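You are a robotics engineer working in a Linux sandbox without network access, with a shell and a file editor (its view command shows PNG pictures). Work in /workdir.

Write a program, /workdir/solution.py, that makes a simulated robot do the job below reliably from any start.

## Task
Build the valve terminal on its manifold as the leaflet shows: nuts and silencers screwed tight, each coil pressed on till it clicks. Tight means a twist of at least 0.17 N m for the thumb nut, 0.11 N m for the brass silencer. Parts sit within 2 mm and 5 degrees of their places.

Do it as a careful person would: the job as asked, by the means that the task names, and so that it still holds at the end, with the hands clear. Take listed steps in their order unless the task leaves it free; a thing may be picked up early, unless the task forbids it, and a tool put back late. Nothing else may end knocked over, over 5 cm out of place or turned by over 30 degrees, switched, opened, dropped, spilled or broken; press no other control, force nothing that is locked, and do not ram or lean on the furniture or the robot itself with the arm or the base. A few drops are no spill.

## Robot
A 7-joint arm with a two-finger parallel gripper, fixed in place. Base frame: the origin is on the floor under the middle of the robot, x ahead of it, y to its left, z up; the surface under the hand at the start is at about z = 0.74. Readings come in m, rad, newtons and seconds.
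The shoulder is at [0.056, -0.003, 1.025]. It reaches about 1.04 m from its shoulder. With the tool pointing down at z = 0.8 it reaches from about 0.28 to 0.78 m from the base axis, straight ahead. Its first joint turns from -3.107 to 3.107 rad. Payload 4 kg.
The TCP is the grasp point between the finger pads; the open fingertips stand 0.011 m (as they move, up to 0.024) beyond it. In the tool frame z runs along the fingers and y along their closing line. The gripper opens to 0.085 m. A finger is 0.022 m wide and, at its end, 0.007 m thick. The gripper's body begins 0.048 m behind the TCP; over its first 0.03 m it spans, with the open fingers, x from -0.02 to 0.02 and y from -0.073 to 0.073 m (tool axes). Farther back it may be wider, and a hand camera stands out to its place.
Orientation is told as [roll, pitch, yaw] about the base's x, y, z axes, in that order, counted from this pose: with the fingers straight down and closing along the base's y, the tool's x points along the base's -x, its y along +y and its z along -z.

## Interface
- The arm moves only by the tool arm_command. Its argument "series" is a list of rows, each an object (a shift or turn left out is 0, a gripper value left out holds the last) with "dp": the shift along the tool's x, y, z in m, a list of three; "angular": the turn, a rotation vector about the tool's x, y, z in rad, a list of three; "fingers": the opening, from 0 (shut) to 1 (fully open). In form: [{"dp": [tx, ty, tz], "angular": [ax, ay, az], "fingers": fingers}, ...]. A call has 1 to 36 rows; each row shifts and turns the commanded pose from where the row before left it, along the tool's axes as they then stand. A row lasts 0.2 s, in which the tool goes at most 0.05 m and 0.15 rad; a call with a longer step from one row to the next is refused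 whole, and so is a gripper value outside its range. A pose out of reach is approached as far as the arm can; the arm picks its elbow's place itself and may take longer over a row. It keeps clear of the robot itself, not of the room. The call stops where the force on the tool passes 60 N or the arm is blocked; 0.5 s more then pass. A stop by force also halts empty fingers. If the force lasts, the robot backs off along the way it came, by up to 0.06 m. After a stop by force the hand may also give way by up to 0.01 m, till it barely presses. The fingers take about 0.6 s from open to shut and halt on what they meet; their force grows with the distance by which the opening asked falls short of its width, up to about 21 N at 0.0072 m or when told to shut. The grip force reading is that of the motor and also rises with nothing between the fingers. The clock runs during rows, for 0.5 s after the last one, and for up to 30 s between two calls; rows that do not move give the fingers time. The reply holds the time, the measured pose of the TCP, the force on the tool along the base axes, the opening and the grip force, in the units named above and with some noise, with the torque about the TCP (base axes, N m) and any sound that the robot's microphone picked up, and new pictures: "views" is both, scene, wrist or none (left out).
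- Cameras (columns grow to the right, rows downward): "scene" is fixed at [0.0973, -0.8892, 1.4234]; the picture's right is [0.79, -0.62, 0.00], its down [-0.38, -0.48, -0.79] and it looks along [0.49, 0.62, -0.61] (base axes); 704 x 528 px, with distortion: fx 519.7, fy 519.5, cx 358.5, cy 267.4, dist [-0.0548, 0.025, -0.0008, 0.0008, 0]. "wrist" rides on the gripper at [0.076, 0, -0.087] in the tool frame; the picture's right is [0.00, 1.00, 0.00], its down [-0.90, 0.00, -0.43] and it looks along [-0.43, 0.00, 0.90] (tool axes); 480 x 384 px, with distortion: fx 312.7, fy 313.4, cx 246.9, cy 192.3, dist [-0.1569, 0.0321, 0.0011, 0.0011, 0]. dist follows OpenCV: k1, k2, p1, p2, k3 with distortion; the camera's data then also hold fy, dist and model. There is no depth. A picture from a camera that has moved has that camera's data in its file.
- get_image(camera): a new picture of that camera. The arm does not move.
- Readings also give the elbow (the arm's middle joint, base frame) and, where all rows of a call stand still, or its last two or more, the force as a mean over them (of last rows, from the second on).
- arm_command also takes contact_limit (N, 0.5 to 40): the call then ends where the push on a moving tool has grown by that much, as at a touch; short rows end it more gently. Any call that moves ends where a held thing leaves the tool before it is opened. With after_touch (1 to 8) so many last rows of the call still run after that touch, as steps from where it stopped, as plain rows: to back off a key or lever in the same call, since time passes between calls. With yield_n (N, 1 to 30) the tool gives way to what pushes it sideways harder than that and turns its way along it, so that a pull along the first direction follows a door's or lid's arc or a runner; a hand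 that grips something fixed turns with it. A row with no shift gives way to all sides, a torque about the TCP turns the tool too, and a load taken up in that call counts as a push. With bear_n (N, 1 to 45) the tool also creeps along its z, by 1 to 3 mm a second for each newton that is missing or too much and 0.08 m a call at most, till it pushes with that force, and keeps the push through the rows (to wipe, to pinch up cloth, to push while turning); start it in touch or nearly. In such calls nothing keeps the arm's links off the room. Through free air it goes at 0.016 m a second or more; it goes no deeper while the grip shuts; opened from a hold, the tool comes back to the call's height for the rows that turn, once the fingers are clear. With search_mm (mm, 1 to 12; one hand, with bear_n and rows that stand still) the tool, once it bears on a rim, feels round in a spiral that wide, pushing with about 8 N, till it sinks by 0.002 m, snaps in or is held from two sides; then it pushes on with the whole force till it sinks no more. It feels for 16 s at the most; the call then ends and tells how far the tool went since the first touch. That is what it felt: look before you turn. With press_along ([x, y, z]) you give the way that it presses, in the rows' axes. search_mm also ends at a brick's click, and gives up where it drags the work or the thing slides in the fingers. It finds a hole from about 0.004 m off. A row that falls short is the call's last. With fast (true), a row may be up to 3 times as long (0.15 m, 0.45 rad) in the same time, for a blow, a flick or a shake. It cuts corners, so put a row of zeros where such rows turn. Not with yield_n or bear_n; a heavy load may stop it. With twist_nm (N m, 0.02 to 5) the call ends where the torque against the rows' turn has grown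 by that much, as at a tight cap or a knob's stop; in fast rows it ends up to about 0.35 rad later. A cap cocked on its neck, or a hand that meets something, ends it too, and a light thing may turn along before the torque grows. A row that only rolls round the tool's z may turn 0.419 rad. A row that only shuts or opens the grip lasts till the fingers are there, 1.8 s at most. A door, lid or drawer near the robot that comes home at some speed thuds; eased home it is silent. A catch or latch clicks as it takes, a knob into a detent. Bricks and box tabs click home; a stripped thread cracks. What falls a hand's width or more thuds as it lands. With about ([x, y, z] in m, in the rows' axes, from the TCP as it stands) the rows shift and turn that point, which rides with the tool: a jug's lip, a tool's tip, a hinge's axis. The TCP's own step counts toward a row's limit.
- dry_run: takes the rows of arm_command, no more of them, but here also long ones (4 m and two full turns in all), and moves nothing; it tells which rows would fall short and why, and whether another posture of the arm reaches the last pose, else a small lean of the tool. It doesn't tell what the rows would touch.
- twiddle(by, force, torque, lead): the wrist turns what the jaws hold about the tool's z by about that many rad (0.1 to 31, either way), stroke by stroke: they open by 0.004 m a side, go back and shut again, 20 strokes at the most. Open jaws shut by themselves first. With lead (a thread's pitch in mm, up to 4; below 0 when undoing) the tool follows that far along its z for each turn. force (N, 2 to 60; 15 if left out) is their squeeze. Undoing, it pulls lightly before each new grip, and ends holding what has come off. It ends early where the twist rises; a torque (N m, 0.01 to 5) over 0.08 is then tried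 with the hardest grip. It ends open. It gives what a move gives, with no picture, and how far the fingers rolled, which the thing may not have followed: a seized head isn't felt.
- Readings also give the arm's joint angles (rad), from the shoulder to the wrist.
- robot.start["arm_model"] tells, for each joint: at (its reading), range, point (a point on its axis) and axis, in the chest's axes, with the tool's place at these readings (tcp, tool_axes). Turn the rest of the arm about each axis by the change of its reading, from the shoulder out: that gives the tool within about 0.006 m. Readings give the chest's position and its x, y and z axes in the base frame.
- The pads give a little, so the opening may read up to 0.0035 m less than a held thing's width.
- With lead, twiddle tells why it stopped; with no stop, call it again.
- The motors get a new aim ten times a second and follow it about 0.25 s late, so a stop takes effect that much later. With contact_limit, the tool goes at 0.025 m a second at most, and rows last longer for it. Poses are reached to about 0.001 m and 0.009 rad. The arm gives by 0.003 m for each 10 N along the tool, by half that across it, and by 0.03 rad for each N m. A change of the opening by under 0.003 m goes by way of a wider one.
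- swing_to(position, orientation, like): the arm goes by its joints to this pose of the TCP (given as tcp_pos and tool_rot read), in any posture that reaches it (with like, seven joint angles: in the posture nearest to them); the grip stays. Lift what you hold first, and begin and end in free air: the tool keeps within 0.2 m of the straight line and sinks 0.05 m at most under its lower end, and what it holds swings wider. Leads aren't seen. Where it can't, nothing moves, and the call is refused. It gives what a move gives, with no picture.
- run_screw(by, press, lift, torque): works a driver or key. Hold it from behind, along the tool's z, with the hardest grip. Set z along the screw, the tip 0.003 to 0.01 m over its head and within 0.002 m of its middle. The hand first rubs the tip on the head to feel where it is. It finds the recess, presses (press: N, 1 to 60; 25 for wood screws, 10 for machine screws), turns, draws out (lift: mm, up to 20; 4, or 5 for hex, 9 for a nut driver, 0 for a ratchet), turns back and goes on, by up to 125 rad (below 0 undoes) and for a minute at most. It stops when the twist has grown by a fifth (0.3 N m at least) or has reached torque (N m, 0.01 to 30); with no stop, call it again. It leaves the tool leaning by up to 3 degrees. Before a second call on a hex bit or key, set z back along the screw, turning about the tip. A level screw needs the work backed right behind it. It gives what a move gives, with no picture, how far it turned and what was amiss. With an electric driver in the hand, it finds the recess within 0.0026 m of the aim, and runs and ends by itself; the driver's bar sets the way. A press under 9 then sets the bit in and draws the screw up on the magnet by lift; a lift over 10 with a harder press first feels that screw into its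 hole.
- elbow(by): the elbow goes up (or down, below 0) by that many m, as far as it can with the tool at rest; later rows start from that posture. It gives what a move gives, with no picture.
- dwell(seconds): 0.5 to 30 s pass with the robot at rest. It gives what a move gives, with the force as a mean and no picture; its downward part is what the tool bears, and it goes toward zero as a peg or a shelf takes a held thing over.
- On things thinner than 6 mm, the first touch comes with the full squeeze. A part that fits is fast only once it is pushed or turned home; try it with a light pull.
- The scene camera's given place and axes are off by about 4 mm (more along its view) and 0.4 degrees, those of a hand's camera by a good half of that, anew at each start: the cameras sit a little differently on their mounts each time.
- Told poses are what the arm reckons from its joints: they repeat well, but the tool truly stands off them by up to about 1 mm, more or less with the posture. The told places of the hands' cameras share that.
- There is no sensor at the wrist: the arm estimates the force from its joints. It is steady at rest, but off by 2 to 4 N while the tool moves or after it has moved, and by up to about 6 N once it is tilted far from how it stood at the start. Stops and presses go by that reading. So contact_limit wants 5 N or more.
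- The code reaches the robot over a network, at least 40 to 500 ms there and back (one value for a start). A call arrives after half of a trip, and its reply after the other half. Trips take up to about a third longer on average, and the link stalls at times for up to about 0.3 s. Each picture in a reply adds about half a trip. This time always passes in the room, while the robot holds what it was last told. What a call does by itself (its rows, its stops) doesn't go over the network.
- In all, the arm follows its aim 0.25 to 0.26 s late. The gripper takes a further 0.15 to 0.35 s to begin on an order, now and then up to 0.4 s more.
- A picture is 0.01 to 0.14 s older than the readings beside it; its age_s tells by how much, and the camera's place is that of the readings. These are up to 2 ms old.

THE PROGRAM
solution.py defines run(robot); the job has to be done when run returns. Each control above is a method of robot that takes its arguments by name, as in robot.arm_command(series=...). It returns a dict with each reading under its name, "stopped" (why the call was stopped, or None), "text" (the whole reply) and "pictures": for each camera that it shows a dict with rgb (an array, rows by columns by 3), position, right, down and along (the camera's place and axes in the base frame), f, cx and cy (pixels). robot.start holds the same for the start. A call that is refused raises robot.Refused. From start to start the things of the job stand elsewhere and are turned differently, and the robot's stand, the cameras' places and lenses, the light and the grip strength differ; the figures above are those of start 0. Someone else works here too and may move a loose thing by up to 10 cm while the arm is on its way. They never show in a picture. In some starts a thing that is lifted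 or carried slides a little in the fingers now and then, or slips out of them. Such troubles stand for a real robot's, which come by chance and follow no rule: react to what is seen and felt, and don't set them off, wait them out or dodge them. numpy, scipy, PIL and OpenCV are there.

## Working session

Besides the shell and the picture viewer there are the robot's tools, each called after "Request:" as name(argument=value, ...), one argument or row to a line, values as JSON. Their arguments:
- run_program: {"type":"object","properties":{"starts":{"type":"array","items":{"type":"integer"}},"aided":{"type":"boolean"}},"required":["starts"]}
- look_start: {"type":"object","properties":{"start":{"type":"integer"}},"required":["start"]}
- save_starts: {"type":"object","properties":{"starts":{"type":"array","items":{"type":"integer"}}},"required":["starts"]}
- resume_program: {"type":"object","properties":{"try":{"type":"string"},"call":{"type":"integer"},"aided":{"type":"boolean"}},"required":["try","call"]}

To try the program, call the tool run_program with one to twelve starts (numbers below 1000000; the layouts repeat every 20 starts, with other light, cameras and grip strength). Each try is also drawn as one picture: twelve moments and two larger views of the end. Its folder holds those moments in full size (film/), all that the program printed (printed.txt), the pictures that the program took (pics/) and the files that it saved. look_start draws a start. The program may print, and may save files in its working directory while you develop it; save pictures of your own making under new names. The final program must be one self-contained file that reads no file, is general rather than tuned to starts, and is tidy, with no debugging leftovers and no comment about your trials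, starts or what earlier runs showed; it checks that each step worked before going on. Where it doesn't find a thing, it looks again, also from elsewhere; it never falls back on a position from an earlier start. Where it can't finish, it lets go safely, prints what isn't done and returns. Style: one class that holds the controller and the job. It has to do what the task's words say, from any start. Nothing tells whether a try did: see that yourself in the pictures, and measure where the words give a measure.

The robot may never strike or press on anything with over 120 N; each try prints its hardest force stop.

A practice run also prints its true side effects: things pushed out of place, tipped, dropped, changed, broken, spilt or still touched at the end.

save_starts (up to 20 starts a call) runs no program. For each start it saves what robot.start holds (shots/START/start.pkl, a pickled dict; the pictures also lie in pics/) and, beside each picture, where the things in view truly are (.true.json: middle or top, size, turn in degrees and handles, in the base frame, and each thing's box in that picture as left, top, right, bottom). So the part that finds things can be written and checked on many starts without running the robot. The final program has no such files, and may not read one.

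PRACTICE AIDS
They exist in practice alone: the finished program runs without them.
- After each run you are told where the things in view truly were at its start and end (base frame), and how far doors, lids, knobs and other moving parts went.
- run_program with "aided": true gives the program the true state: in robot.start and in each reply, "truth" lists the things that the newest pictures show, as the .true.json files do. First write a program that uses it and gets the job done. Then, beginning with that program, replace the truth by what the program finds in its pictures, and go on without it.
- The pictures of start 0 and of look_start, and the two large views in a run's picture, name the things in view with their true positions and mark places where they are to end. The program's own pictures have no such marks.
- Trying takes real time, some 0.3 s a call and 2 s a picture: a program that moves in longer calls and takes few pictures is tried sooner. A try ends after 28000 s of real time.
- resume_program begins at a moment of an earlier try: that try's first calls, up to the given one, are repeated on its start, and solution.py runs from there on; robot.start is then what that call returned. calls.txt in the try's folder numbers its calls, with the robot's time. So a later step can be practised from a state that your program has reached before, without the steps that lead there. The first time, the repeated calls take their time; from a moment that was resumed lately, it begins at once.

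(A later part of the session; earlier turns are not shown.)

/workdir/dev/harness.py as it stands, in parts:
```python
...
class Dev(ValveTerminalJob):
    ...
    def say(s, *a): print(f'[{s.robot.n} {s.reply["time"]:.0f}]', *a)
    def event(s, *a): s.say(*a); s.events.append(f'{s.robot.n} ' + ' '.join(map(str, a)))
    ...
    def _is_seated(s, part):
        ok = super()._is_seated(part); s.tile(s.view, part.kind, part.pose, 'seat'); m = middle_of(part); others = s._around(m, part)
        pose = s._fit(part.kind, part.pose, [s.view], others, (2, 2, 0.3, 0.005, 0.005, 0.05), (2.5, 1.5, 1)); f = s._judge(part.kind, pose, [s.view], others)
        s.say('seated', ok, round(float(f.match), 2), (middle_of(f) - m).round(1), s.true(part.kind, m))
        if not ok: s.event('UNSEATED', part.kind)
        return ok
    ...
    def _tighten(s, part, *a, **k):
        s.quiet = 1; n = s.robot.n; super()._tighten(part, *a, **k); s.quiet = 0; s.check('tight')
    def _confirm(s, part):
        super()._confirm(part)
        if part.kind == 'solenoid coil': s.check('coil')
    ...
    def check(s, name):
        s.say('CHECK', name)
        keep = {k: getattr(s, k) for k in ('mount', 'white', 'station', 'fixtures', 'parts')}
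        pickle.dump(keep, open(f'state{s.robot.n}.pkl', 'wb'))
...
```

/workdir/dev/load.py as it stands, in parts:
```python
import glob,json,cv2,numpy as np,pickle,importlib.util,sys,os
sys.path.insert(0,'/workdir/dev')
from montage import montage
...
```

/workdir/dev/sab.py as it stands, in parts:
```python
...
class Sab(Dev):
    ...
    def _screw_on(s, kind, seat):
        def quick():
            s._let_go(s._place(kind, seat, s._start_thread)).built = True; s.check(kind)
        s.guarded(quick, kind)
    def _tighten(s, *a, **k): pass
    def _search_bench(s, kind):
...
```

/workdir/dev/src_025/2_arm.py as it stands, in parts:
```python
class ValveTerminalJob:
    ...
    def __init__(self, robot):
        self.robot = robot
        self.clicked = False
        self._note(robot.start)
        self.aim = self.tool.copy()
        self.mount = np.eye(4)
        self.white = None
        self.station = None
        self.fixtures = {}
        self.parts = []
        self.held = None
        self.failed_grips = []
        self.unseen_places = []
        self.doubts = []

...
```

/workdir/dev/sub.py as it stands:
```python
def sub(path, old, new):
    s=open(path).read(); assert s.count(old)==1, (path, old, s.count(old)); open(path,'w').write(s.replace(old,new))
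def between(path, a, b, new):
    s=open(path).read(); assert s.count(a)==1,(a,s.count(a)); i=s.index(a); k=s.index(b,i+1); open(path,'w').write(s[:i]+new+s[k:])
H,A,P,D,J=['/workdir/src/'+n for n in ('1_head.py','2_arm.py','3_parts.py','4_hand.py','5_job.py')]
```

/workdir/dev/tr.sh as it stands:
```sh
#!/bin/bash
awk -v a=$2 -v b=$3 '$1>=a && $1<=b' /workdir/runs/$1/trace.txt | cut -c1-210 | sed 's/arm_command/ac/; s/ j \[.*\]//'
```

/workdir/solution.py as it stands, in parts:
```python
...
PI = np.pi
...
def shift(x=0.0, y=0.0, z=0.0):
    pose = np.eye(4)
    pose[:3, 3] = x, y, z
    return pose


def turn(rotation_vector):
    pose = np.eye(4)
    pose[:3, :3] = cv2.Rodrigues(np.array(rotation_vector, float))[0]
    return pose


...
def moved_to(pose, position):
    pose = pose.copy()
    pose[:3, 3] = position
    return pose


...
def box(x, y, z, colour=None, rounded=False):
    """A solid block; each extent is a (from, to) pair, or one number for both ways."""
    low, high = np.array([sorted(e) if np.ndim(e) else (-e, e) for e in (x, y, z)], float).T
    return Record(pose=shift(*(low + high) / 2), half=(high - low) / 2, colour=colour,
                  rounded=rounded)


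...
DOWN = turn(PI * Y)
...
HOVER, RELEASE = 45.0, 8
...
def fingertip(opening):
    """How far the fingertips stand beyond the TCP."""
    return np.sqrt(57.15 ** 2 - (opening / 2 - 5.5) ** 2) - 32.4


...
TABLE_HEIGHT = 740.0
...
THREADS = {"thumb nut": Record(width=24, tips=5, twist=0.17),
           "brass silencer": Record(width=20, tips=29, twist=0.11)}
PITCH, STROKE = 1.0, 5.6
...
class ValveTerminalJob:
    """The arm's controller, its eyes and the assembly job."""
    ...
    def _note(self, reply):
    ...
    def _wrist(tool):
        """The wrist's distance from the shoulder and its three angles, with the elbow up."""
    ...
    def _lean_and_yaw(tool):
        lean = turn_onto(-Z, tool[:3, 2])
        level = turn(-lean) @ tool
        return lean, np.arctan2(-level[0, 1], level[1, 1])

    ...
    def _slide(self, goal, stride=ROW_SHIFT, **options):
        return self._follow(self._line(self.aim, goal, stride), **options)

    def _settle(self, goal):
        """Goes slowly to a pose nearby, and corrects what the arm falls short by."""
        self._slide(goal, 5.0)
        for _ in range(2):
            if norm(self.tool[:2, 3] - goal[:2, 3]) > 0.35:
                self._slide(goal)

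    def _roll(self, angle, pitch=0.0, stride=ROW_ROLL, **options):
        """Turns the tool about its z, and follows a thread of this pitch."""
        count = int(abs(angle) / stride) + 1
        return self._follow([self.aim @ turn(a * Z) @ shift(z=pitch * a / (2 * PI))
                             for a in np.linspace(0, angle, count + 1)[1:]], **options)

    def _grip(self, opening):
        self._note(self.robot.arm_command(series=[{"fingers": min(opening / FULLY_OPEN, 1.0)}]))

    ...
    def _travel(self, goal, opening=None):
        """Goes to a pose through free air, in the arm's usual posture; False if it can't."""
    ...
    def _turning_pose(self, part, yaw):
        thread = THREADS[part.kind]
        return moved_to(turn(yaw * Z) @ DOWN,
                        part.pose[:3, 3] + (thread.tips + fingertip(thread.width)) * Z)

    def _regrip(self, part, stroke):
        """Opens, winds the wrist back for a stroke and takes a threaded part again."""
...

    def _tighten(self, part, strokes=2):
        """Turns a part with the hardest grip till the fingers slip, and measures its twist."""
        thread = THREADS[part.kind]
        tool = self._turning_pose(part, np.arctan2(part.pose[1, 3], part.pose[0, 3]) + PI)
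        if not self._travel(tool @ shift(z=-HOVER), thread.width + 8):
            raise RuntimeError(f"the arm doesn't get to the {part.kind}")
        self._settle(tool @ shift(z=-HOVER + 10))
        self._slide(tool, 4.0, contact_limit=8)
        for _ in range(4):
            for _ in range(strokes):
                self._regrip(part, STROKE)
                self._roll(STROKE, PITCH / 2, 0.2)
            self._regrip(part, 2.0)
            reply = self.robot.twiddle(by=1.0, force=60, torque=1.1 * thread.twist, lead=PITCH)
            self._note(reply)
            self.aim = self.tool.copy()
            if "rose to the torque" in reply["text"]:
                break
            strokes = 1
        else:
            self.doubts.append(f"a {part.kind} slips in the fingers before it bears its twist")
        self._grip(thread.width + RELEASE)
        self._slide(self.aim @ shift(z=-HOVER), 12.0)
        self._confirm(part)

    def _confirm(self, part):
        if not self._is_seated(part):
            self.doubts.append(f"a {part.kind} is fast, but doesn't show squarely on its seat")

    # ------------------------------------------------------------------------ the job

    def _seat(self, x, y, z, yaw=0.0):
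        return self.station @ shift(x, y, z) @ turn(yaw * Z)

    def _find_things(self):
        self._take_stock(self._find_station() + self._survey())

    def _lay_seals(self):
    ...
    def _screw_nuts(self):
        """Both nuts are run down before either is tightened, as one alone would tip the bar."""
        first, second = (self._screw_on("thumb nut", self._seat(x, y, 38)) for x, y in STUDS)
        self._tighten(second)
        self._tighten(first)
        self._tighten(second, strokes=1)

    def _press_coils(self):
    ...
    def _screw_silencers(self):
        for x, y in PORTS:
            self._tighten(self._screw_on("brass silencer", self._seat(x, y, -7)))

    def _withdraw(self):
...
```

```bash
cd /workdir; for d in runs/022_start* runs/023_start* runs/020_start*; do g=$(grep "shut w2[34]" $d/printed.txt | head -1 | sed 's/.* g\([0-9.]*\) .*/\1/'); echo $d g=$g $(grep "twiddle" $d/printed.txt | awk '{print ($0 ~ /rose to the torque/) ? $2":ok" : $2":NO"}'); done; grep twiddle runs/023_start62/printed.txt | head -3 | cut -c1-400; for s in 102 103 105 106 107 109 110 111 113 114 115 119; do echo $s $(grep twiddle runs/025_start$s/calls.txt | cut -d' ' -f1); done
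```

```text
runs/022_start41 g=28.0 431:ok 456:ok 476:ok 658:ok 725:ok
runs/022_start42 g=37.6
runs/022_start43 g=20.7 550:ok 574:ok 594:ok 788:ok 871:ok
runs/022_start45 g=27.3
runs/022_start46 g=33.1 501:ok 526:ok 546:ok 793:ok 902:ok
runs/022_start47 g=31.9 480:ok 505:ok 525:ok 779:ok 840:ok
runs/022_start49 g=26.2 456:ok 480:ok 500:ok 664:ok 723:ok
runs/022_start50 g=33.6 381:NO 391:ok 416:ok 436:ok 600:ok 659:ok
runs/022_start53 g=44.4 437:ok 460:ok 478:ok 625:ok 686:ok
runs/022_start54 g=35.6 437:ok 462:ok 481:ok 672:ok 735:ok
runs/022_start55 g=22.8 465:ok 488:ok 507:ok 823:ok 882:ok
runs/022_start56 g=29.5 412:ok 437:ok 457:ok 619:ok 703:ok
runs/023_start60 g=22.9 403:NO 413:ok 438:ok 458:ok 629:ok 709:ok
runs/023_start61 g=41.8 414:NO 424:ok 449:ok 469:ok 631:ok 696:ok
runs/023_start62 g=20.6 484:NO 494:ok 519:ok 539:NO 549:NO 559:NO 569:ok 730:ok 794:ok
runs/023_start64 g=34.1 429:ok 454:ok 474:ok 666:ok 728:ok
runs/023_start65 g=27.8 406:ok 431:ok 449:ok 627:ok 690:ok
runs/023_start68 g=24.2 414:ok 437:ok 457:ok 667:ok 735:ok
runs/023_start71 g=20.5 461:ok 484:ok 503:ok 725:ok 802:ok
runs/023_start72 g=43.8 439:ok 462:ok 480:ok 667:ok 727:ok
runs/023_start76 g=20.7 418:ok 443:ok 461:ok 747:ok 831:ok
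runs/023_start77 g=41.5 504:ok 529:ok 548:ok 775:ok 836:ok
runs/023_start78 g=33.2 385:ok 410:ok 430:ok 574:ok 653:ok
runs/023_start79 g=42.9 431:ok 456:ok 474:ok 715:ok 775:ok
runs/020_start1 g=44.3 510:ok 533:ok 553:ok 725:ok 793:ok
runs/020_start11 g=22.2 459:ok 482:ok 502:NO 512:NO 522:NO 532:ok 789:ok 875:ok
runs/020_start12 g=34.5 426:ok 451:ok 471:ok 658:ok 720:ok
runs/020_start13 g=26.7 425:ok 450:ok 470:NO 480:ok 623:ok 682:ok
runs/020_start14 g=
runs/020_start15 g=
runs/020_start17 g=25.5 465:NO 475:ok 500:ok 520:ok 675:ok 736:ok
runs/020_start18 g=44.9 398:ok 423:ok 443:ok 647:ok 729:ok
runs/020_start19 g=34.9 428:ok 453:ok 473:ok 726:ok 809:ok
runs/020_start4 g=37.7 406:ok 431:ok 451:ok 633:ok 693:ok
runs/020_start7 g=
     ! 484 twiddle ['fingers rolled: 0.995', 'strokes: 1']
     ! 494 twiddle ['fingers rolled: 0.367', 'strokes: 2', 'stopped: the twist at the wrist rose to the torque asked for']
     ! 519 twiddle ['fingers rolled: 0.803', 'strokes: 2', 'stopped: the twist at the wrist rose to the torque asked for']
102 461 486 506 668 729
103 467 491 509 699 779
105 390 413 431 441 451 461 623 682
106 438 448 473 483 493 513 741 803
107 711 721 746 766 982 1042
109 448 471 491 653 716
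110 406 431 451 612 672
111 468 493 513 732 815
113 448 473 493 503 657 721
114 429 453 471 664 726
115 428 452 472 641 703
119 469 479 489 499 523 543 553 775 834
```

```bash
cd /workdir; for d in runs/023_start62 runs/023_start60 runs/023_start71 runs/023_start76 runs/020_start11 runs/020_start13 runs/023_start72 runs/023_start61; do echo $d; grep "twiddle" $d/printed.txt | sed "s/fingers rolled: //; s/stopped: the twist at the wrist//; s/twiddle//" | tr -d "[]'!" | tr -s ' ' | cut -c1-50 | paste -sd'|'; done; dev/tr.sh 023_start62 524 570 | cut -c1-150
```

```text
runs/023_start62
 484 0.995, strokes: 1| 494 0.367, strokes: 2, rose to the torque asked f| 519 0.803, strokes: 2, rose to the torque asked f| 539 0.995, strokes: 2| 549 0.995, strokes: 1| 559 0.995, strokes: 2| 569 0.035, strokes: 2, rose to the torque asked f| 730 0.227, strokes: 2, rose to the torque asked f| 794 0.035, strokes: 2, rose to the torque asked f
runs/023_start60
 403 0.995, strokes: 1| 413 0.297, strokes: 2, rose to the torque asked f| 438 0.367, strokes: 2, rose to the torque asked f| 458 0.297, strokes: 2, rose to the torque asked f| 629 0.035, strokes: 2, rose to the torque asked f| 709 0.035, strokes: 2, rose to the torque asked f
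runs/023_start71
 461 0.035, strokes: 2, rose to the torque asked f| 484 0.035, strokes: 2, rose to the torque asked f| 503 0.035, strokes: 2, rose to the torque asked f| 725 0.035, strokes: 2, rose to the torque asked f| 802 0.035, strokes: 2, rose to the torque asked f
runs/023_start76
 418 0.035, strokes: 2, rose to the torque asked f| 443 0.035, strokes: 2, rose to the torque asked f| 461 0.035, strokes: 2, rose to the torque asked f| 747 0.035, strokes: 2, rose to the torque asked f| 831 0.035, strokes: 2, rose to the torque asked f
runs/020_start11
 459 0.681, strokes: 2, rose to the torque asked f| 482 0.489, strokes: 2, rose to the torque asked f| 502 0.995, strokes: 1| 512 0.995, strokes: 2| 522 0.995, strokes: 1| 532 0.035, strokes: 2, rose to the torque asked f| 789 0.017, strokes: 2, rose to the torque asked f| 875 0.017, strokes: 2, rose to the torque asked f
runs/020_start13
 425 0.297, strokes: 2, rose to the torque asked f| 450 0.035, strokes: 2, rose to the torque asked f| 470 0.995, strokes: 1| 480 0.279, strokes: 2, rose to the torque asked f| 623 0.017, strokes: 2, rose to the torque asked f| 682 0.0, strokes: 2, rose to the torque asked for
runs/023_start72
 439 0.279, strokes: 2, rose to the torque asked f| 462 0.017, strokes: 2, rose to the torque asked f| 480 0.035, strokes: 2, rose to the torque asked f| 667 0.035, strokes: 2, rose to the torque asked f| 727 0.017, strokes: 2, rose to the torque asked f
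runs/023_start61
 414 0.995, strokes: 1| 424 0.017, strokes: 2, rose to the torque asked f| 449 0.035, strokes: 2, rose to the torque asked f| 469 0.017, strokes: 2, rose to the torque asked f| 631 0.017, strokes: 2, rose to the torque asked f| 696 0.017, strokes: 2, rose to the torque asked f
524 ac 6  t1076.7 [550.1 269.6 885.9] r [ 0.    0.   -2.69] F [-0.2, -0.3, -0.8] w31.7 
525 elbow 0 {'by': 0.3} t1079.3 [549.5 270.7 886.2] r [ 0.    0.   -2.69] F [0.5, -0.7, 0.0] w31.7 
526 ac 2  t1080.5 [549.9 270.7 876.2] r [-0.    0.   -2.69] F [0.2, 0.5, 0.5] w31.7 
527 ac 1  t1081.4 [549.9 270.6 876.4] r [-0.    0.   -2.69] F [-0.1, 0.4, 0.3] w31.7 
528 ac 1  t1082.3 [549.4 270.4 875.8] r [ 0.   -0.   -2.68] F [-0.2, 0.9, 0.8] w31.7 
529 ac 9 {'contact_limit': 8} t1085.1 [549.4 269.8 841. ] r [ 0.    0.   -2.69] F [0.0, -0.5, 0.9] w31.7 
530 ac 1  t1086.8 [549.8 270.  841.9] r [ 0.   -0.   -2.68] F [0.2, -1.0, 0.3] w29.5 
531 ac 7  t1090.1 [549.6 269.8 841.7] r [0.   0.   0.17] F [0.1, 0.3, 0.3] w29.5 
532 ac 1  t1091.1 [550.  270.5 841.5] r [0.   0.   0.16] F [-0.8, 1.0, 1.0] w29.5 
533 ac 1  t1092.4 [549.8 270.3 841.5] r [0.01 0.   0.16] F [-0.8, 1.0, 0.6] w23.5 
534 ac 28  t1098.7 [550.  270.5 841. ] r [-0.    0.    0.85] F [0.6, -0.3, 0.1] w24.0 
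535 ac 1  t1100.0 [550.  270.5 841. ] r [-0.    0.    0.85] F [0.1, -0.5, 0.0] w30.0 
536 ac 10  t1104.0 [549.9 270.3 842.1] r [ 0.    0.   -1.63] F [-0.1, 1.1, 0.1] w30.0 
537 ac 1  t1104.9 [550.2 270.2 841.4] r [ 0.    0.   -1.64] F [-0.8, 0.6, 0.4] w30.0 
538 ac 1  t1106.2 [550.  270.2 841.6] r [ 0.    0.   -1.64] F [-1.2, 0.8, 0.8] w23.5 
539 twiddle 0 {'by': 1.0, 'force': 60, 'torque': 0.18700000000000003, 'lead': 1.0} t1121.7 [550.1 270.2 840.9] r [-0.    0.   -2.12] F [0.1, 0.3, 0.0]
540 ac 1  t1123.0 [550.1 270.2 840.9] r [-0.    0.   -2.12] F [0.3, 0.1, -0.3] w29.5 
541 ac 6  t1125.8 [550.4 270.4 841.1] r [0.   0.   0.16] F [-0.4, -0.7, 0.7] w29.5 
542 ac 1  t1126.7 [549.3 269.8 842.2] r [0.   0.   0.16] F [0.3, 0.0, -0.2] w29.5 
543 ac 1  t1128.1 [549.2 270.3 842.1] r [-0.   -0.    0.16] F [-0.8, 1.3, 0.0] w23.5 
544 ac 28  t1134.6 [549.7 270.  841.3] r [-0.    0.    0.84] F [0.9, -0.2, 0.4] w24.0 
545 ac 1  t1136.2 [549.7 270.  841.3] r [-0.    0.    0.84] F [0.6, 0.4, 0.5] w30.0 
546 ac 10  t1140.2 [550.1 270.1 842.1] r [ 0.    0.   -1.64] F [-0.8, -0.6, 1.2] w30.0 
547 ac 1  t1141.1 [549.7 270.6 842. ] r [ 0.    0.   -1.64] F [0.3, -1.1, 1.2] w30.0 
548 ac 1  t1142.4 [549.7 270.6 842.1] r [ 0.    0.   -1.64] F [0.0, -0.7, 1.2] w23.5 
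549 twiddle 0 {'by': 1.0, 'force': 60, 'torque': 0.18700000000000003, 'lead': 1.0} t1149.8 [549.4 269.8 841.5] r [ 0.   -0.   -2.64] F [-0.1, 0.5, -0.
550 ac 1  t1151.8 [549.3 269.8 841.3] r [ 0.   -0.   -2.64] F [-0.1, 0.0, -0.6] w30.0 
551 ac 7  t1155.1 [549.  270.3 841.2] r [-0.   -0.    0.17] F [-0.7, 0.2, 0.5] w30.0 
552 ac 1  t1156.0 [549.2 270.1 841.6] r [-0.   -0.    0.16] F [-0.2, -0.3, 0.4] w30.0 
553 ac 1  t1157.3 [549.4 269.9 841.7] r [0.   0.   0.16] F [0.8, 0.2, 0.5] w24.0 
554 ac 28  t1163.7 [549.7 270.1 841.1] r [0.   0.   0.85] F [-1.0, -0.7, 1.0] w23.5 
555 ac 1  t1165.0 [549.7 270.  841.2] r [0.   0.   0.84] F [0.2, 0.6, 0.3] w30.0 
556 ac 10  t1169.0 [550.  269.8 841.3] r [ 0.    0.   -1.64] F [0.5, -1.2, 1.1] w30.0 
557 ac 1  t1169.9 [549.7 270.1 841.6] r [ 0.    0.   -1.64] F [0.6, -1.4, 1.1] w30.0 
558 ac 1  t1171.2 [549.6 270.1 841.7] r [ 0.    0.   -1.64] F [-0.2, -1.4, 0.9] w23.3 
559 twiddle 0 {'by': 1.0, 'force': 60, 'torque': 0.18700000000000003, 'lead': 1.0} t1186.7 [549.8 270.2 841.7] r [ 0.   -0.   -2.66] F [-0.4, -0.1, 0.
560 ac 1  t1187.9 [549.8 270.2 841.5] r [ 0.   -0.   -2.66] F [-0.6, -0.2, -0.3] w29.5 
561 ac 7  t1191.1 [549.7 269.4 841.2] r [0.   0.   0.16] F [-0.2, -0.3, 0.7] w29.5 
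562 ac 1  t1192.0 [549.5 269.7 841.3] r [0.   0.   0.16] F [-0.1, -0.2, 1.1] w29.5 
563 ac 1  t1193.2 [549.5 270.4 841.4] r [-0.   -0.    0.16] F [-0.1, 2.0, 0.6] w24.0 
564 ac 28  t1200.3 [549.6 270.2 840.9] r [-0.    0.    0.85] F [-0.2, -0.3, -0.5] w23.5 
565 ac 1  t1202.6 [549.9 270.4 841.4] r [-0.    0.    0.84] F [0.0, 0.7, 0.9] w29.5 
566 ac 10  t1206.6 [549.6 270.3 841.3] r [ 0.    0.   -1.64] F [0.1, 0.2, 1.2] w29.5 
567 ac 1  t1207.5 [549.8 269.9 841.5] r [ 0.    0.   -1.64] F [-0.3, 0.3, 1.0] w29.5 
568 ac 1  t1208.8 [549.8 269.9 841.6] r [ 0.   -0.   -1.64] F [-0.5, -0.6, 1.0] w23.3 
569 twiddle 0 {'by': 1.0, 'force': 60, 'torque': 0.18700000000000003, 'lead': 1.0} t1221.2 [549.8 270.3 841.4] r [ 0.   -0.   -1.71] F [-0.3, -0.2, 0.
570 ac 1  t1222.6 [549.8 270.3 841.4] r [ 0.   -0.   -1.71] F [-0.5, -0.2, 0.3] w31.7 
```

```bash
cd /workdir; ls runs | grep -E "^01[45]"; for d in runs/015*; do echo == $d; grep -v "^\s*$" $d/printed.txt | cut -c1-200 | grep -i -E "twid|twist|torq|tz" | head -30; done | head -90
```

```text
014_start0
015_start0
== runs/015_start0
[19 400] fed True yaw 150.1 Tz 0.04 F [-0.4, -0.1, 1.7] w23.6 [(0.827, -68.0)]
[53 486] screwed True yaw 3.2 Tz -0.03 F [-2.7, 0.4, 1.2] w24.0 [(0.821, -179.0)]
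[95 554] fed True yaw 164.7 Tz 0.1 F [-0.4, 0.4, -0.5] w24.0 [(0.827, -110.0)]
[129 636] screwed True yaw 20.5 Tz -0.14 F [-1.9, -0.7, 1.8] w23.2 [(0.821, 96.0)]
[135 649] probe 0.15 0.1 shut=True T0 -0.16 free after 2.00 yaw 132.2 Tz -0.06 F [0.0, -0.3, 0.6] w24.0 [(0.821, -19.0)]
[141 659] probe 0.15 0.1 shut=True T0 -0.14 free after 2.00 yaw 132.4 Tz -0.05 F [0.5, 1.0, 0.5] w24.0 [(0.821, -133.0)]
[147 668] probe 0.15 0.1 shut=True T0 -0.01 STOP after 0.57 yaw -143.8 Tz -0.16 F [0.6, 0.6, -0.5] w23.2 [(0.821, -160.0)]
[153 677] slip 2 0.1 yaw 113.6 Tz 0.0 F [-1.4, -0.3, -0.2] w23.6 [(0.821, -176.0)]
[159 686] slip 3 0.4 yaw 84.5 Tz -0.15 F [-2.6, 0.9, 1.1] w23.6 [(0.821, -176.0)]
[165 700] slip 3 0.1 yaw 85.0 Tz 0.03 F [-1.3, -0.7, 0.4] w23.6 [(0.821, -178.0)]
[175 719] probe 0.15 0.1 shut=True T0 -0.11 STOP after 1.94 yaw 116.4 Tz 0.14 F [0.3, 1.1, 0.2] w23.2 [(0.821, 71.0)]
[181 727] probe 0.15 0.1 shut=True T0 0.11 STOP after 0.45 yaw -171.0 Tz 0.05 F [-0.3, -0.4, -0.9] w23.2 [(0.821, 54.0)]
[187 737] probe 0.15 0.1 shut=True T0 0.15 free after 2.00 yaw 74.9 Tz 0.09 F [-0.4, 0.2, 0.0] w24.0 [(0.821, -43.0)]
[193 745] probe 0.15 0.1 shut=True T0 0.02 STOP after 0.02 yaw -150.3 Tz -0.1 F [-1.2, 0.0, 1.0] w23.2 [(0.821, -44.0)]
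[199 754] slip 2 0.1 yaw 91.7 Tz 0.13 F [-0.5, 0.6, -0.1] w23.2 [(0.821, -46.0)]
[205 763] slip 3 0.4 yaw 62.4 Tz -0.01 F [-1.8, -0.8, 0.9] w23.6 [(0.821, -47.0)]
[211 776] slip 3 0.1 yaw 62.9 Tz -0.06 F [0.2, 0.8, -0.4] w23.6 [(0.821, -49.0)]
[216 784] probe 0.15 0.05 shut=True T0 0.04 STOP after 0.04 yaw -164.3 Tz -0.01 F [0.4, 1.1, 0.4] w24.0 
[222 789] probe 0.15 0.15 shut=True T0 0.06 STOP after 0.02 yaw -126.5 Tz -0.03 F [-0.5, -0.3, 1.4] w23.2 [(0.821, -49.0)]
[227 796] probe 0.18 0.05 shut=True T0 -0.14 free after 0.60 yaw -169.6 Tz -0.01 F [0.2, 0.1, 0.1] w24.0 
[233 801] probe 0.18 0.15 shut=True T0 -0.06 STOP after 0.06 yaw -158.7 Tz 0.03 F [0.9, 0.6, 0.8] w23.6 [(0.821, -49.0)]
[238 808] probe 0.21 0.05 shut=True T0 -0.04 STOP after 0.24 yaw -157.5 Tz -0.11 F [0.4, -0.3, 0.3] w23.2 
[244 814] probe 0.21 0.15 shut=True T0 -0.11 free after 0.60 yaw 152.6 Tz -0.02 F [-0.7, 0.3, -0.3] w23.6 [(0.821, -50.0)]
[249 823] probe 0.24 0.05 shut=True T0 -0.13 free after 0.60 yaw -179.2 Tz 0.03 F [-0.6, -0.1, 0.0] w23.6 
[255 830] probe 0.24 0.15 shut=True T0 0.12 free after 0.60 yaw 161.5 Tz 0.02 F [-0.8, -0.6, -0.3] w24.0 [(0.821, -51.0)]
[260 838] probe 0.28 0.05 shut=True T0 -0.19 free after 0.60 yaw 179.4 Tz -0.14 F [0.3, 0.6, 0.3] w23.6 
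[266 845] probe 0.28 0.15 shut=True T0 -0.02 free after 0.60 yaw -171.1 Tz -0.08 F [1.1, 0.2, -1.1] w24.0 [(0.821, -52.0)]
[271 853] probe 0.33 0.05 shut=True T0 -0.1 free after 0.60 yaw 155.3 Tz 0.05 F [-0.5, -0.2, 0.0] w24.0 
[277 859] probe 0.33 0.15 shut=True T0 -0.1 free after 0.60 yaw 149.1 Tz 0.06 F [-1.2, 0.3, 1.1] w23.6 [(0.821, -52.0)]
[283 869] probe 0.08 0.05 shut=False T0 0.02 free after 0.60 yaw 148.4 Tz 0.1 F [-0.3, -0.3, -0.2] w30.0 
```

```bash
cd /workdir; cat > dev/twist.py <<'E'


def run(robot):
    j = ValveTerminalJob(robot); here = j.tool.copy()
    def nuts():
        r = robot.get_image(camera='scene')
        return [(round(t['centre'][1], 2), round(t['centre'][2], 4), t.get('turn', t.get('yaw'))) for t in r.get('truth', []) if t['name'] == 'thumb nut']
    r = robot.get_image(camera='scene'); print([t for t in r.get('truth', []) if t['name'] == 'thumb nut'][:1])
    def setup(roll):
        j._grip(30); j._roll(j._wrist(j.aim).roll - roll)
        j._slide(moved_to(turn(j._lean_and_yaw(j.aim)[1] * Z) @ DOWN, here[:3, 3]))
        t0 = j.reply['torque'][2]; j._grip(0); return f"j7 {j.reply['joint angles'][6]:.2f} T{t0:.2f}>{j.reply['torque'][2]:.2f} w{j.opening:.1f} g{j.reply['grasp_force']}"
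    print(nuts())
    for torque in (0.187, 0.17):
        for roll in (1.0, 1.13, 1.26, 1.39, 0.3, -0.4, 1.8):
            s = setup(roll); rep = robot.twiddle(by=1.0, force=60, torque=torque, lead=1.0); j._note(rep); j.aim = j.tool.copy()
            print('twiddle', torque, s, [l[:22] for l in rep['text'].split('\n') if l.startswith(('fingers rolled', 'strokes', 'stopped'))])
        print(nuts())
    for torque in (0.17, 0.187, 0.21):
        out = []
        for roll in (1.0, 1.13, 1.26, 1.39, 0.3, -0.4, 1.8):
            s = setup(roll); a = j.reply['joint angles'][6]; ok = j._roll(0.6, stride=0.05, twist_nm=torque)
            out.append(f"{s[3:]} {'free' if ok else 'STOP'} {a - j.reply['joint angles'][6]:.2f}")
        print('probe', torque, out, nuts())
    out = []; j._grip(30); j._roll(j._wrist(j.aim).roll - 1.4)
    for k in range(24):
        j._roll(0.07); out.append(j.reply['torque'][2])
    print('open ripple', out)
E
cat src/[0-9]*.py dev/twist.py > solution.py
```

```text
(no output)
```

Request:
resume_program(
  try="025_start105",
  call=431,
  aided=true,
)

```text
start 105: the program ran to its end; ended at 1143 s after 208 calls; force stops 0; side effects: none; picture: runs/026_start105/film.png
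truly, at the start (base frame, m): seal plate middle [0.684, 0.317, 0.758], turned -91.0 degrees; seal plate middle [0.683, 0.274, 0.758], turned -91.0 degrees; seal plate middle [0.682, 0.231, 0.758], turned -91.0 degrees; seal plate middle [0.681, 0.188, 0.758], turned -91.0 degrees; seal plate middle [0.681, 0.146, 0.758], turned -91.0 degrees; blue valve middle [0.61, 0.474, 0.771], turned 103.0 degrees; red valve middle [0.341, 0.211, 0.763], turned 70.0 degrees; blanking block middle [0.646, 0.388, 0.757], turned 83.0 degrees; blue valve middle [0.722, 0.405, 0.763], turned -16.0 degrees; red valve middle [0.367, 0.531, 0.763], turned -119.0 degrees; clamp bar middle [0.595, -0.012, 0.762], turned 0.0 degrees; thumb nut middle [0.557, -0.059, 0.757], turned -147.0 degrees; thumb nut middle [0.42, -0.087, 0.749], turned 9.0 degrees; solenoid coil middle [0.637, -0.19, 0.753], turned -3.0 degrees; solenoid coil middle [0.42, -0.251, 0.753], turned -116.0 degrees; solenoid coil middle [0.762, -0.21, 0.753], turned 165.0 degrees
truly, at the end (base frame, m): seal plate middle [0.56, 0.286, 0.776], turned -90.0 degrees; seal plate middle [0.56, 0.21, 0.776], turned -90.0 degrees; seal plate middle [0.56, 0.248, 0.776], turned -90.0 degrees; seal plate middle [0.56, 0.173, 0.776], turned -90.0 degrees; blue valve middle [0.56, 0.286, 0.801], turned -90.0 degrees; red valve middle [0.56, 0.248, 0.801], turned -90.0 degrees; blanking block middle [0.56, 0.21, 0.791], turned 90.0 degrees; blue valve middle [0.56, 0.172, 0.801], turned -90.0 degrees; red valve middle [0.56, 0.134, 0.801], turned -90.0 degrees; clamp bar middle [0.549, 0.211, 0.808], turned 90.0 degrees; thumb nut middle [0.55, 0.1, 0.821], turned -115.0 degrees; thumb nut middle [0.55, 0.32, 0.821], turned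 170.0 degrees; solenoid coil middle [0.42, -0.251, 0.753], turned -116.0 degrees; solenoid coil middle [0.762, -0.21, 0.753], turned 165.0 degrees; solenoid coil middle [0.466, 0.07, 0.753], turned -152.0 degrees; brass silencer middle [0.375, -0.07, 0.761], turned 39.0 degrees
widdle 0.187 j7 0.75 T-0.06>-0.08 w23.9 g21.0 ['fingers rolled: 0.279', 'strokes: 2', 'stopped: the twist at ']
twiddle 0.187 j7 -0.07 T-0.07>-0.03 w23.9 g20.8 ['fingers rolled: 0.035', 'strokes: 2', 'stopped: the twist at ']
twiddle 0.187 j7 -0.67 T-0.05>-0.08 w23.6 g21.0 ['fingers rolled: 0.035', 'strokes: 2', 'stopped: the twist at ']
twiddle 0.187 j7 1.21 T-0.14>-0.09 w23.9 g21.0 ['fingers rolled: 0.995', 'strokes: 1']
[(0.1, 0.821, -115.0), (0.32, 0.821, 169.0)]
twiddle 0.17 j7 0.61 T0.00>-0.03 w23.6 g20.4 ['fingers rolled: 0.995', 'strokes: 1']
twiddle 0.17 j7 0.54 T-0.07>-0.13 w23.6 g20.7 ['fingers rolled: 0.035', 'strokes: 2', 'stopped: the twist at ']
twiddle 0.17 j7 0.66 T-0.06>-0.08 w23.9 g20.5 ['fingers rolled: 0.175', 'strokes: 2', 'stopped: the twist at ']
twiddle 0.17 j7 0.74 T0.07>-0.03 w23.9 g20.6 ['fingers rolled: 0.279', 'strokes: 2', 'stopped: the twist at ']
twiddle 0.17 j7 -0.09 T0.04>0.06 w23.9 g20.9 ['fingers rolled: 0.279', 'strokes: 2', 'stopped: the twist at ']
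twiddle 0.17 j7 -0.58 T0.05>-0.04 w23.6 g21.2 ['fingers rolled: 0.035', 'strokes: 2', 'stopped: the twist at ']
twiddle 0.17 j7 1.16 T-0.06>0.14 w23.9 g21.3 ['fingers rolled: 0.035', 'strokes: 2', 'stopped: the twist at ']
[(0.1, 0.821, -115.0), (0.32, 0.821, 170.0)]
probe 0.17 ['0.60 T-0.11>0.05 w23.6 g20.8 STOP 0.02', '0.71 T-0.15>-0.10 w23.6 g20.9 STOP 0.06', '0.84 T-0.05>-0.06 w23.9 g20.9 STOP 0.18', '0.89 T0.00>-0.03 w23.9 g20.8 STOP 0.34', '0.14 T-0.13>-0.17 w23.9 g21.4 STOP 0.23', '-0.45 T0.11>0.03 w23.6 g20.6 STOP 0.06', '1.24 T-0.08>-0.06 w23.9 g20.3 STOP 0.20'] [(0.1, 0.821, -115.0), (0.32, 0.821, 170.0)]
probe 0.187 ['0.67 T0.01>0.01 w23.6 g20.8 STOP 0.01', '0.78 T0.10>0.05 w23.6 g20.7 STOP 0.05', '0.90 T0.00>-0.02 w23.9 g20.3 STOP 0.19', '0.92 T-0.02>-0.05 w23.9 g20.0 STOP 0.30', '0.18 T0.00>0.07 w23.9 g21.1 STOP 0.27', '-0.31 T-0.12>-0.17 w23.6 g21.0 STOP 0.11', '1.30 T0.04>-0.07 w23.9 g20.5 STOP 0.18'] [(0.1, 0.821, -115.0), (0.32, 0.821, 170.0)]
probe 0.21 ['0.75 T0.06>0.07 w23.6 g21.3 STOP 0.43', '0.69 T0.02>0.08 w23.6 g20.6 STOP 0.09', '0.80 T0.03>0.05 w23.9 g20.6 free 0.53', '0.75 T0.11>0.17 w23.9 g21.1 free 0.56', '-0.14 T0.01>0.07 w23.9 g20.5 free 0.52', '-0.76 T0.05>0.00 w23.6 g21.4 free 0.51', '1.14 T-0.02>-0.07 w23.9 g20.5 STOP 0.20'] [(0.1, 0.821, -115.0), (0.32, 0.821, 170.0)]
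open ripple [-0.01, -0.05, -0.09, -0.02, -0.02, -0.1, -0.08, -0.17, -0.03, -0.02, -0.16, -0.04, -0.13, -0.06, 0.03, -0.06, -0.11, 0.0, -0.02, 0.0, -0.04, -0.04, 0.04, -0.06]
```

```bash
cd /workdir; grep -l -i crack runs/0[12]*/printed.txt | head; grep -h -i "stopped" runs/015_start0/printed.txt runs/014_start0/printed.txt 2>/dev/null | cut -c1-220 | sed 's/[0-9.]\+/N/g' | sort | uniq -c | sort -rn | head -5; grep -rh -i "twist\|torque" runs/01[345]*/printed.txt | grep "!" | sed 's/[0-9.]\+/N/g' | cut -c1-200| sort | uniq -c | sort -rn | head
```

```text
      4      ! N twiddle ['fingers rolled: N', 'strokes: N', 'stopped: the twist at the wrist rose to the torque asked for']
      2      ! N arm_command ['stopped in row N: the held thing left the tool; the commanded pose is now the measured one']
      4      ! N twiddle ['fingers rolled: N', 'strokes: N', 'stopped: the twist at the wrist rose to the torque asked for']
```

```bash
cd /workdir; cat > /tmp/e.py <<'E'
import sys; sys.path.insert(0,'/workdir/dev')
from sub import *
between(J,'    def _tighten(self, part, strokes=2):','    # ------------------------------------------------------------------------ the job','''    def _bears(self, twist):
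        """Whether the gripped part stops a slow turn with this twist (N m)."""
        self._roll(1.1, stride=0.05, twist_nm=twist)
        return any(word in str(self.reply["stopped"]) for word in ("twist", "torque"))

    def _tighten(self, part, strokes=2):
        """Turns a part with the hardest grip; False unless it comes to bear its twist.

        The twist is tried at the start of each stroke that follows the given number of them.
        """
        thread = THREADS[part.kind]
        tool = self._turning_pose(part, np.arctan2(part.pose[1, 3], part.pose[0, 3]) + PI)
        if not self._travel(tool @ shift(z=-HOVER), thread.width + 8):
            raise RuntimeError(f"the arm doesn't get to the {part.kind}")
        self._settle(tool @ shift(z=-HOVER + 10))
        self._slide(tool, 4.0, contact_limit=8)
        for stroke, margin in enumerate([0] * strokes + [1.1] * 3 + [1.0] * 4):
            self._regrip(part, STROKE)
            tight = stroke >= strokes and self._bears(margin * thread.twist)
            self._roll(self._wrist(self.aim).roll + STROKE / 2, PITCH / 2, 0.2)
            if tight:
                break
        self._grip(thread.width + RELEASE)
        self._slide(self.aim @ shift(z=-HOVER), 12.0)
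        return tight

    def _confirm(self, part, tight=True):
        """Notes what is in doubt about a part that has been made fast."""
        if not tight:
            self.doubts.append(f"a {part.kind} slips in the fingers before it bears its twist")
        if not self._is_seated(part):
            self.doubts.append(f"a {part.kind} is fast, but doesn't show squarely on its seat")

''')
sub(J,'''        self._tighten(first)
        self._tighten(second, strokes=1)
''','''        self._confirm(first, self._tighten(first))
        self._confirm(second, self._tighten(second, strokes=0))
''')
sub(J,'''            self._tighten(self._screw_on("brass silencer", self._seat(x, y, -7)))
''','''            silencer = self._screw_on("brass silencer", self._seat(x, y, -7))
            self._confirm(silencer, self._tighten(silencer))
''')
sub(J,'''        for stroke, margin in enumerate([0] * strokes + [1.1] * 3 + [1.0] * 4):
            self._regrip(part, STROKE)
            tight = stroke >= strokes and self._bears(margin * thread.twist)
''','''        for margin in [None] * strokes + [1.1] * 3 + [1.0] * 4:
            self._regrip(part, STROKE)
            tight = margin is not None and self._bears(margin * thread.twist)
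''')
h='/workdir/dev/harness.py'
sub(h,"s.quiet = 1; n = s.robot.n; super()._tighten(part, *a, **k); s.quiet = 0; s.check('tight')","s.quiet = 1; n = s.robot.n; ok = super()._tighten(part, *a, **k); s.quiet = 0; s.check('tight'); return ok\n    def _bears(s, t):\n        a = s.reply['joint angles'][6]; ok = super()._bears(t); s.say('  bears', round(t, 3), ok, round(a - s.reply['joint angles'][6], 2), s.reply['grasp_force'])\n        if not ok: s.event('LOOSE', round(t, 2))\n        return ok")
sub(h,"""    def _confirm(s, part):
        super()._confirm(part)""","""    def _confirm(s, part, *a):
        super()._confirm(part, *a)""")
sub('/workdir/dev/sab.py',"def _tighten(s, *a, **k): pass","def _tighten(s, *a, **k): return True\n    def _confirm(s, part, *a):\n        if part: super()._confirm(part, *a)")
E
python /tmp/e.py; cat > dev/twist.py <<'E'


class T(ValveTerminalJob):
    def _bears(s, t):
        a = s.reply['joint angles'][6]; ok = super()._bears(t); print('  bears', round(t, 3), ok, round(a, 2), round(a - s.reply['joint angles'][6], 2), s.reply['stopped'], s.reply['contact_force'], s.nuts())
        return ok
    def nuts(s):
        r = s.robot.get_image(camera='scene')
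        return [(round(t['centre'][2], 4), t.get('turn', t.get('yaw'))) for t in r.get('truth', []) if t['name'] == 'thumb nut']
def run(robot):
    j = T(robot); j.fixtures = {'table': [box(2000, 2000, (0, TABLE_HEIGHT), "ground")]}
    part = Record(kind='thumb nut', pose=shift(*j.tool[:3, 3] - (5 + fingertip(24)) * Z + 0.4 * Z))
    print('start', j.nuts())
    print(j._tighten(part, 0), j.nuts())
    tool = j._turning_pose(part, np.arctan2(part.pose[1, 3], part.pose[0, 3]) + PI); j._travel(tool @ shift(z=-HOVER), 32); j._slide(tool, 4.0)
    for k in range(2):
        j._regrip(part, -STROKE); j._roll(-STROKE, PITCH, 0.2); print('undo', j.nuts())
    j._grip(32); j._slide(j.aim @ shift(z=-HOVER), 12.0)
    print(j._tighten(part, 0), j.nuts())
E
cat src/[0-9]*.py dev/twist.py > solution.py
```

```text
(no output)
```

Request:
resume_program(
  try="025_start105",
  call=431,
  aided=true,
)

```text
start 105: the program ran to its end; ended at 841 s after 48 calls; force stops 0; side effects: none; picture: runs/027_start105/film.png
truly, at the start (base frame, m): seal plate middle [0.684, 0.317, 0.758], turned -91.0 degrees; seal plate middle [0.683, 0.274, 0.758], turned -91.0 degrees; seal plate middle [0.682, 0.231, 0.758], turned -91.0 degrees; seal plate middle [0.681, 0.188, 0.758], turned -91.0 degrees; seal plate middle [0.681, 0.146, 0.758], turned -91.0 degrees; blue valve middle [0.61, 0.474, 0.771], turned 103.0 degrees; red valve middle [0.341, 0.211, 0.763], turned 70.0 degrees; blanking block middle [0.646, 0.388, 0.757], turned 83.0 degrees; blue valve middle [0.722, 0.405, 0.763], turned -16.0 degrees; red valve middle [0.367, 0.531, 0.763], turned -119.0 degrees; clamp bar middle [0.595, -0.012, 0.762], turned 0.0 degrees; thumb nut middle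 [0.557, -0.059, 0.757], turned -147.0 degrees; thumb nut middle [0.42, -0.087, 0.749], turned 9.0 degrees; solenoid coil middle [0.637, -0.19, 0.753], turned -3.0 degrees; solenoid coil middle [0.42, -0.251, 0.753], turned -116.0 degrees; solenoid coil middle [0.762, -0.21, 0.753], turned 165.0 degrees
truly, at the end (base frame, m): seal plate middle [0.56, 0.286, 0.776], turned -90.0 degrees; seal plate middle [0.56, 0.21, 0.776], turned -90.0 degrees; seal plate middle [0.56, 0.248, 0.776], turned -90.0 degrees; seal plate middle [0.56, 0.173, 0.776], turned -90.0 degrees; blue valve middle [0.56, 0.286, 0.801], turned -90.0 degrees; red valve middle [0.56, 0.248, 0.801], turned -90.0 degrees; blanking block middle [0.56, 0.21, 0.791], turned 90.0 degrees; blue valve middle [0.56, 0.172, 0.801], turned -90.0 degrees; red valve middle [0.56, 0.134, 0.801], turned -90.0 degrees; clamp bar middle [0.549, 0.211, 0.808], turned 90.0 degrees; thumb nut middle [0.55, 0.1, 0.821], turned -116.0 degrees; thumb nut middle [0.55, 0.32, 0.821], turned 169.0 degrees; solenoid coil middle [0.762, -0.21, 0.753], turned 165.0 degrees; solenoid coil middle [0.466, 0.07, 0.753], turned -152.0 degrees; brass silencer middle [0.375, -0.07, 0.761], turned 39.0 degrees; brass silencer middle [0.432, 0.32, 0.761], turned -35.0 degrees
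start [(0.821, -116.0), (0.821, 169.0)]
  bears 0.187 True 2.18 0.14 stopped in row 5: the torque grew by the amount asked; the commanded pose is now the measured one [1.1, -0.8, 0.1] [(0.821, -116.0), (0.821, 169.0)]
True [(0.821, -116.0), (0.821, 169.0)]
undo [(0.821, -116.0), (0.821, 169.0)]
undo [(0.821, -116.0), (0.821, 170.0)]
  bears 0.187 True 2.3 0.14 stopped in row 5: the torque grew by the amount asked; the commanded pose is now the measured one [-1.0, -1.1, 1.3] [(0.821, -116.0), (0.821, 169.0)]
True [(0.821, -116.0), (0.821, 169.0)]
```

```bash
cd /workdir; cat > /tmp/e.py <<'E'
import sys; sys.path.insert(0,'/workdir/dev')
from sub import *
sub(J,'''any(word in str(self.reply["stopped"]) for word in ("twist", "torque"))''','''"torque" in str(self.reply["stopped"])''')
sub(D,'''            self.held = None
            part.pose = moved_to(''','''            print(f"The {part.kind} slipped out of the fingers; looking for it.")
            self.held = None
            part.pose = moved_to(''')
E
python /tmp/e.py; export OMP_NUM_THREADS=1; ls runs/025_start107/pics | grep -c wrist.png; python - <<'E'
import cv2,glob,numpy as np
F=sorted(glob.glob('/workdir/runs/025_start107/pics/*wrist.png'),key=lambda f:int(f.split('/')[-1].split('_')[0]))
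calls=[l.split() for l in open('/workdir/runs/025_start107/calls.txt')]
G=[c[0] for c in calls if c[-1]=='get_image']; print(len(F),len(G))
T=[]
for f,n in zip(F[-len(G):],G):
    if 55<int(n)<640:
        im=cv2.resize(cv2.imread(f),(160,128),interpolation=cv2.INTER_AREA); cv2.putText(im,n,(2,12),0,.45,(0,0,255)); T.append(im)
T+=[0*T[0]]*(-len(T)%11); cv2.imwrite('/tmp/m.png',np.vstack([np.hstack(T[i:i+11]) for i in range(0,len(T),11)]))
E
```

```text
125
125 124
```

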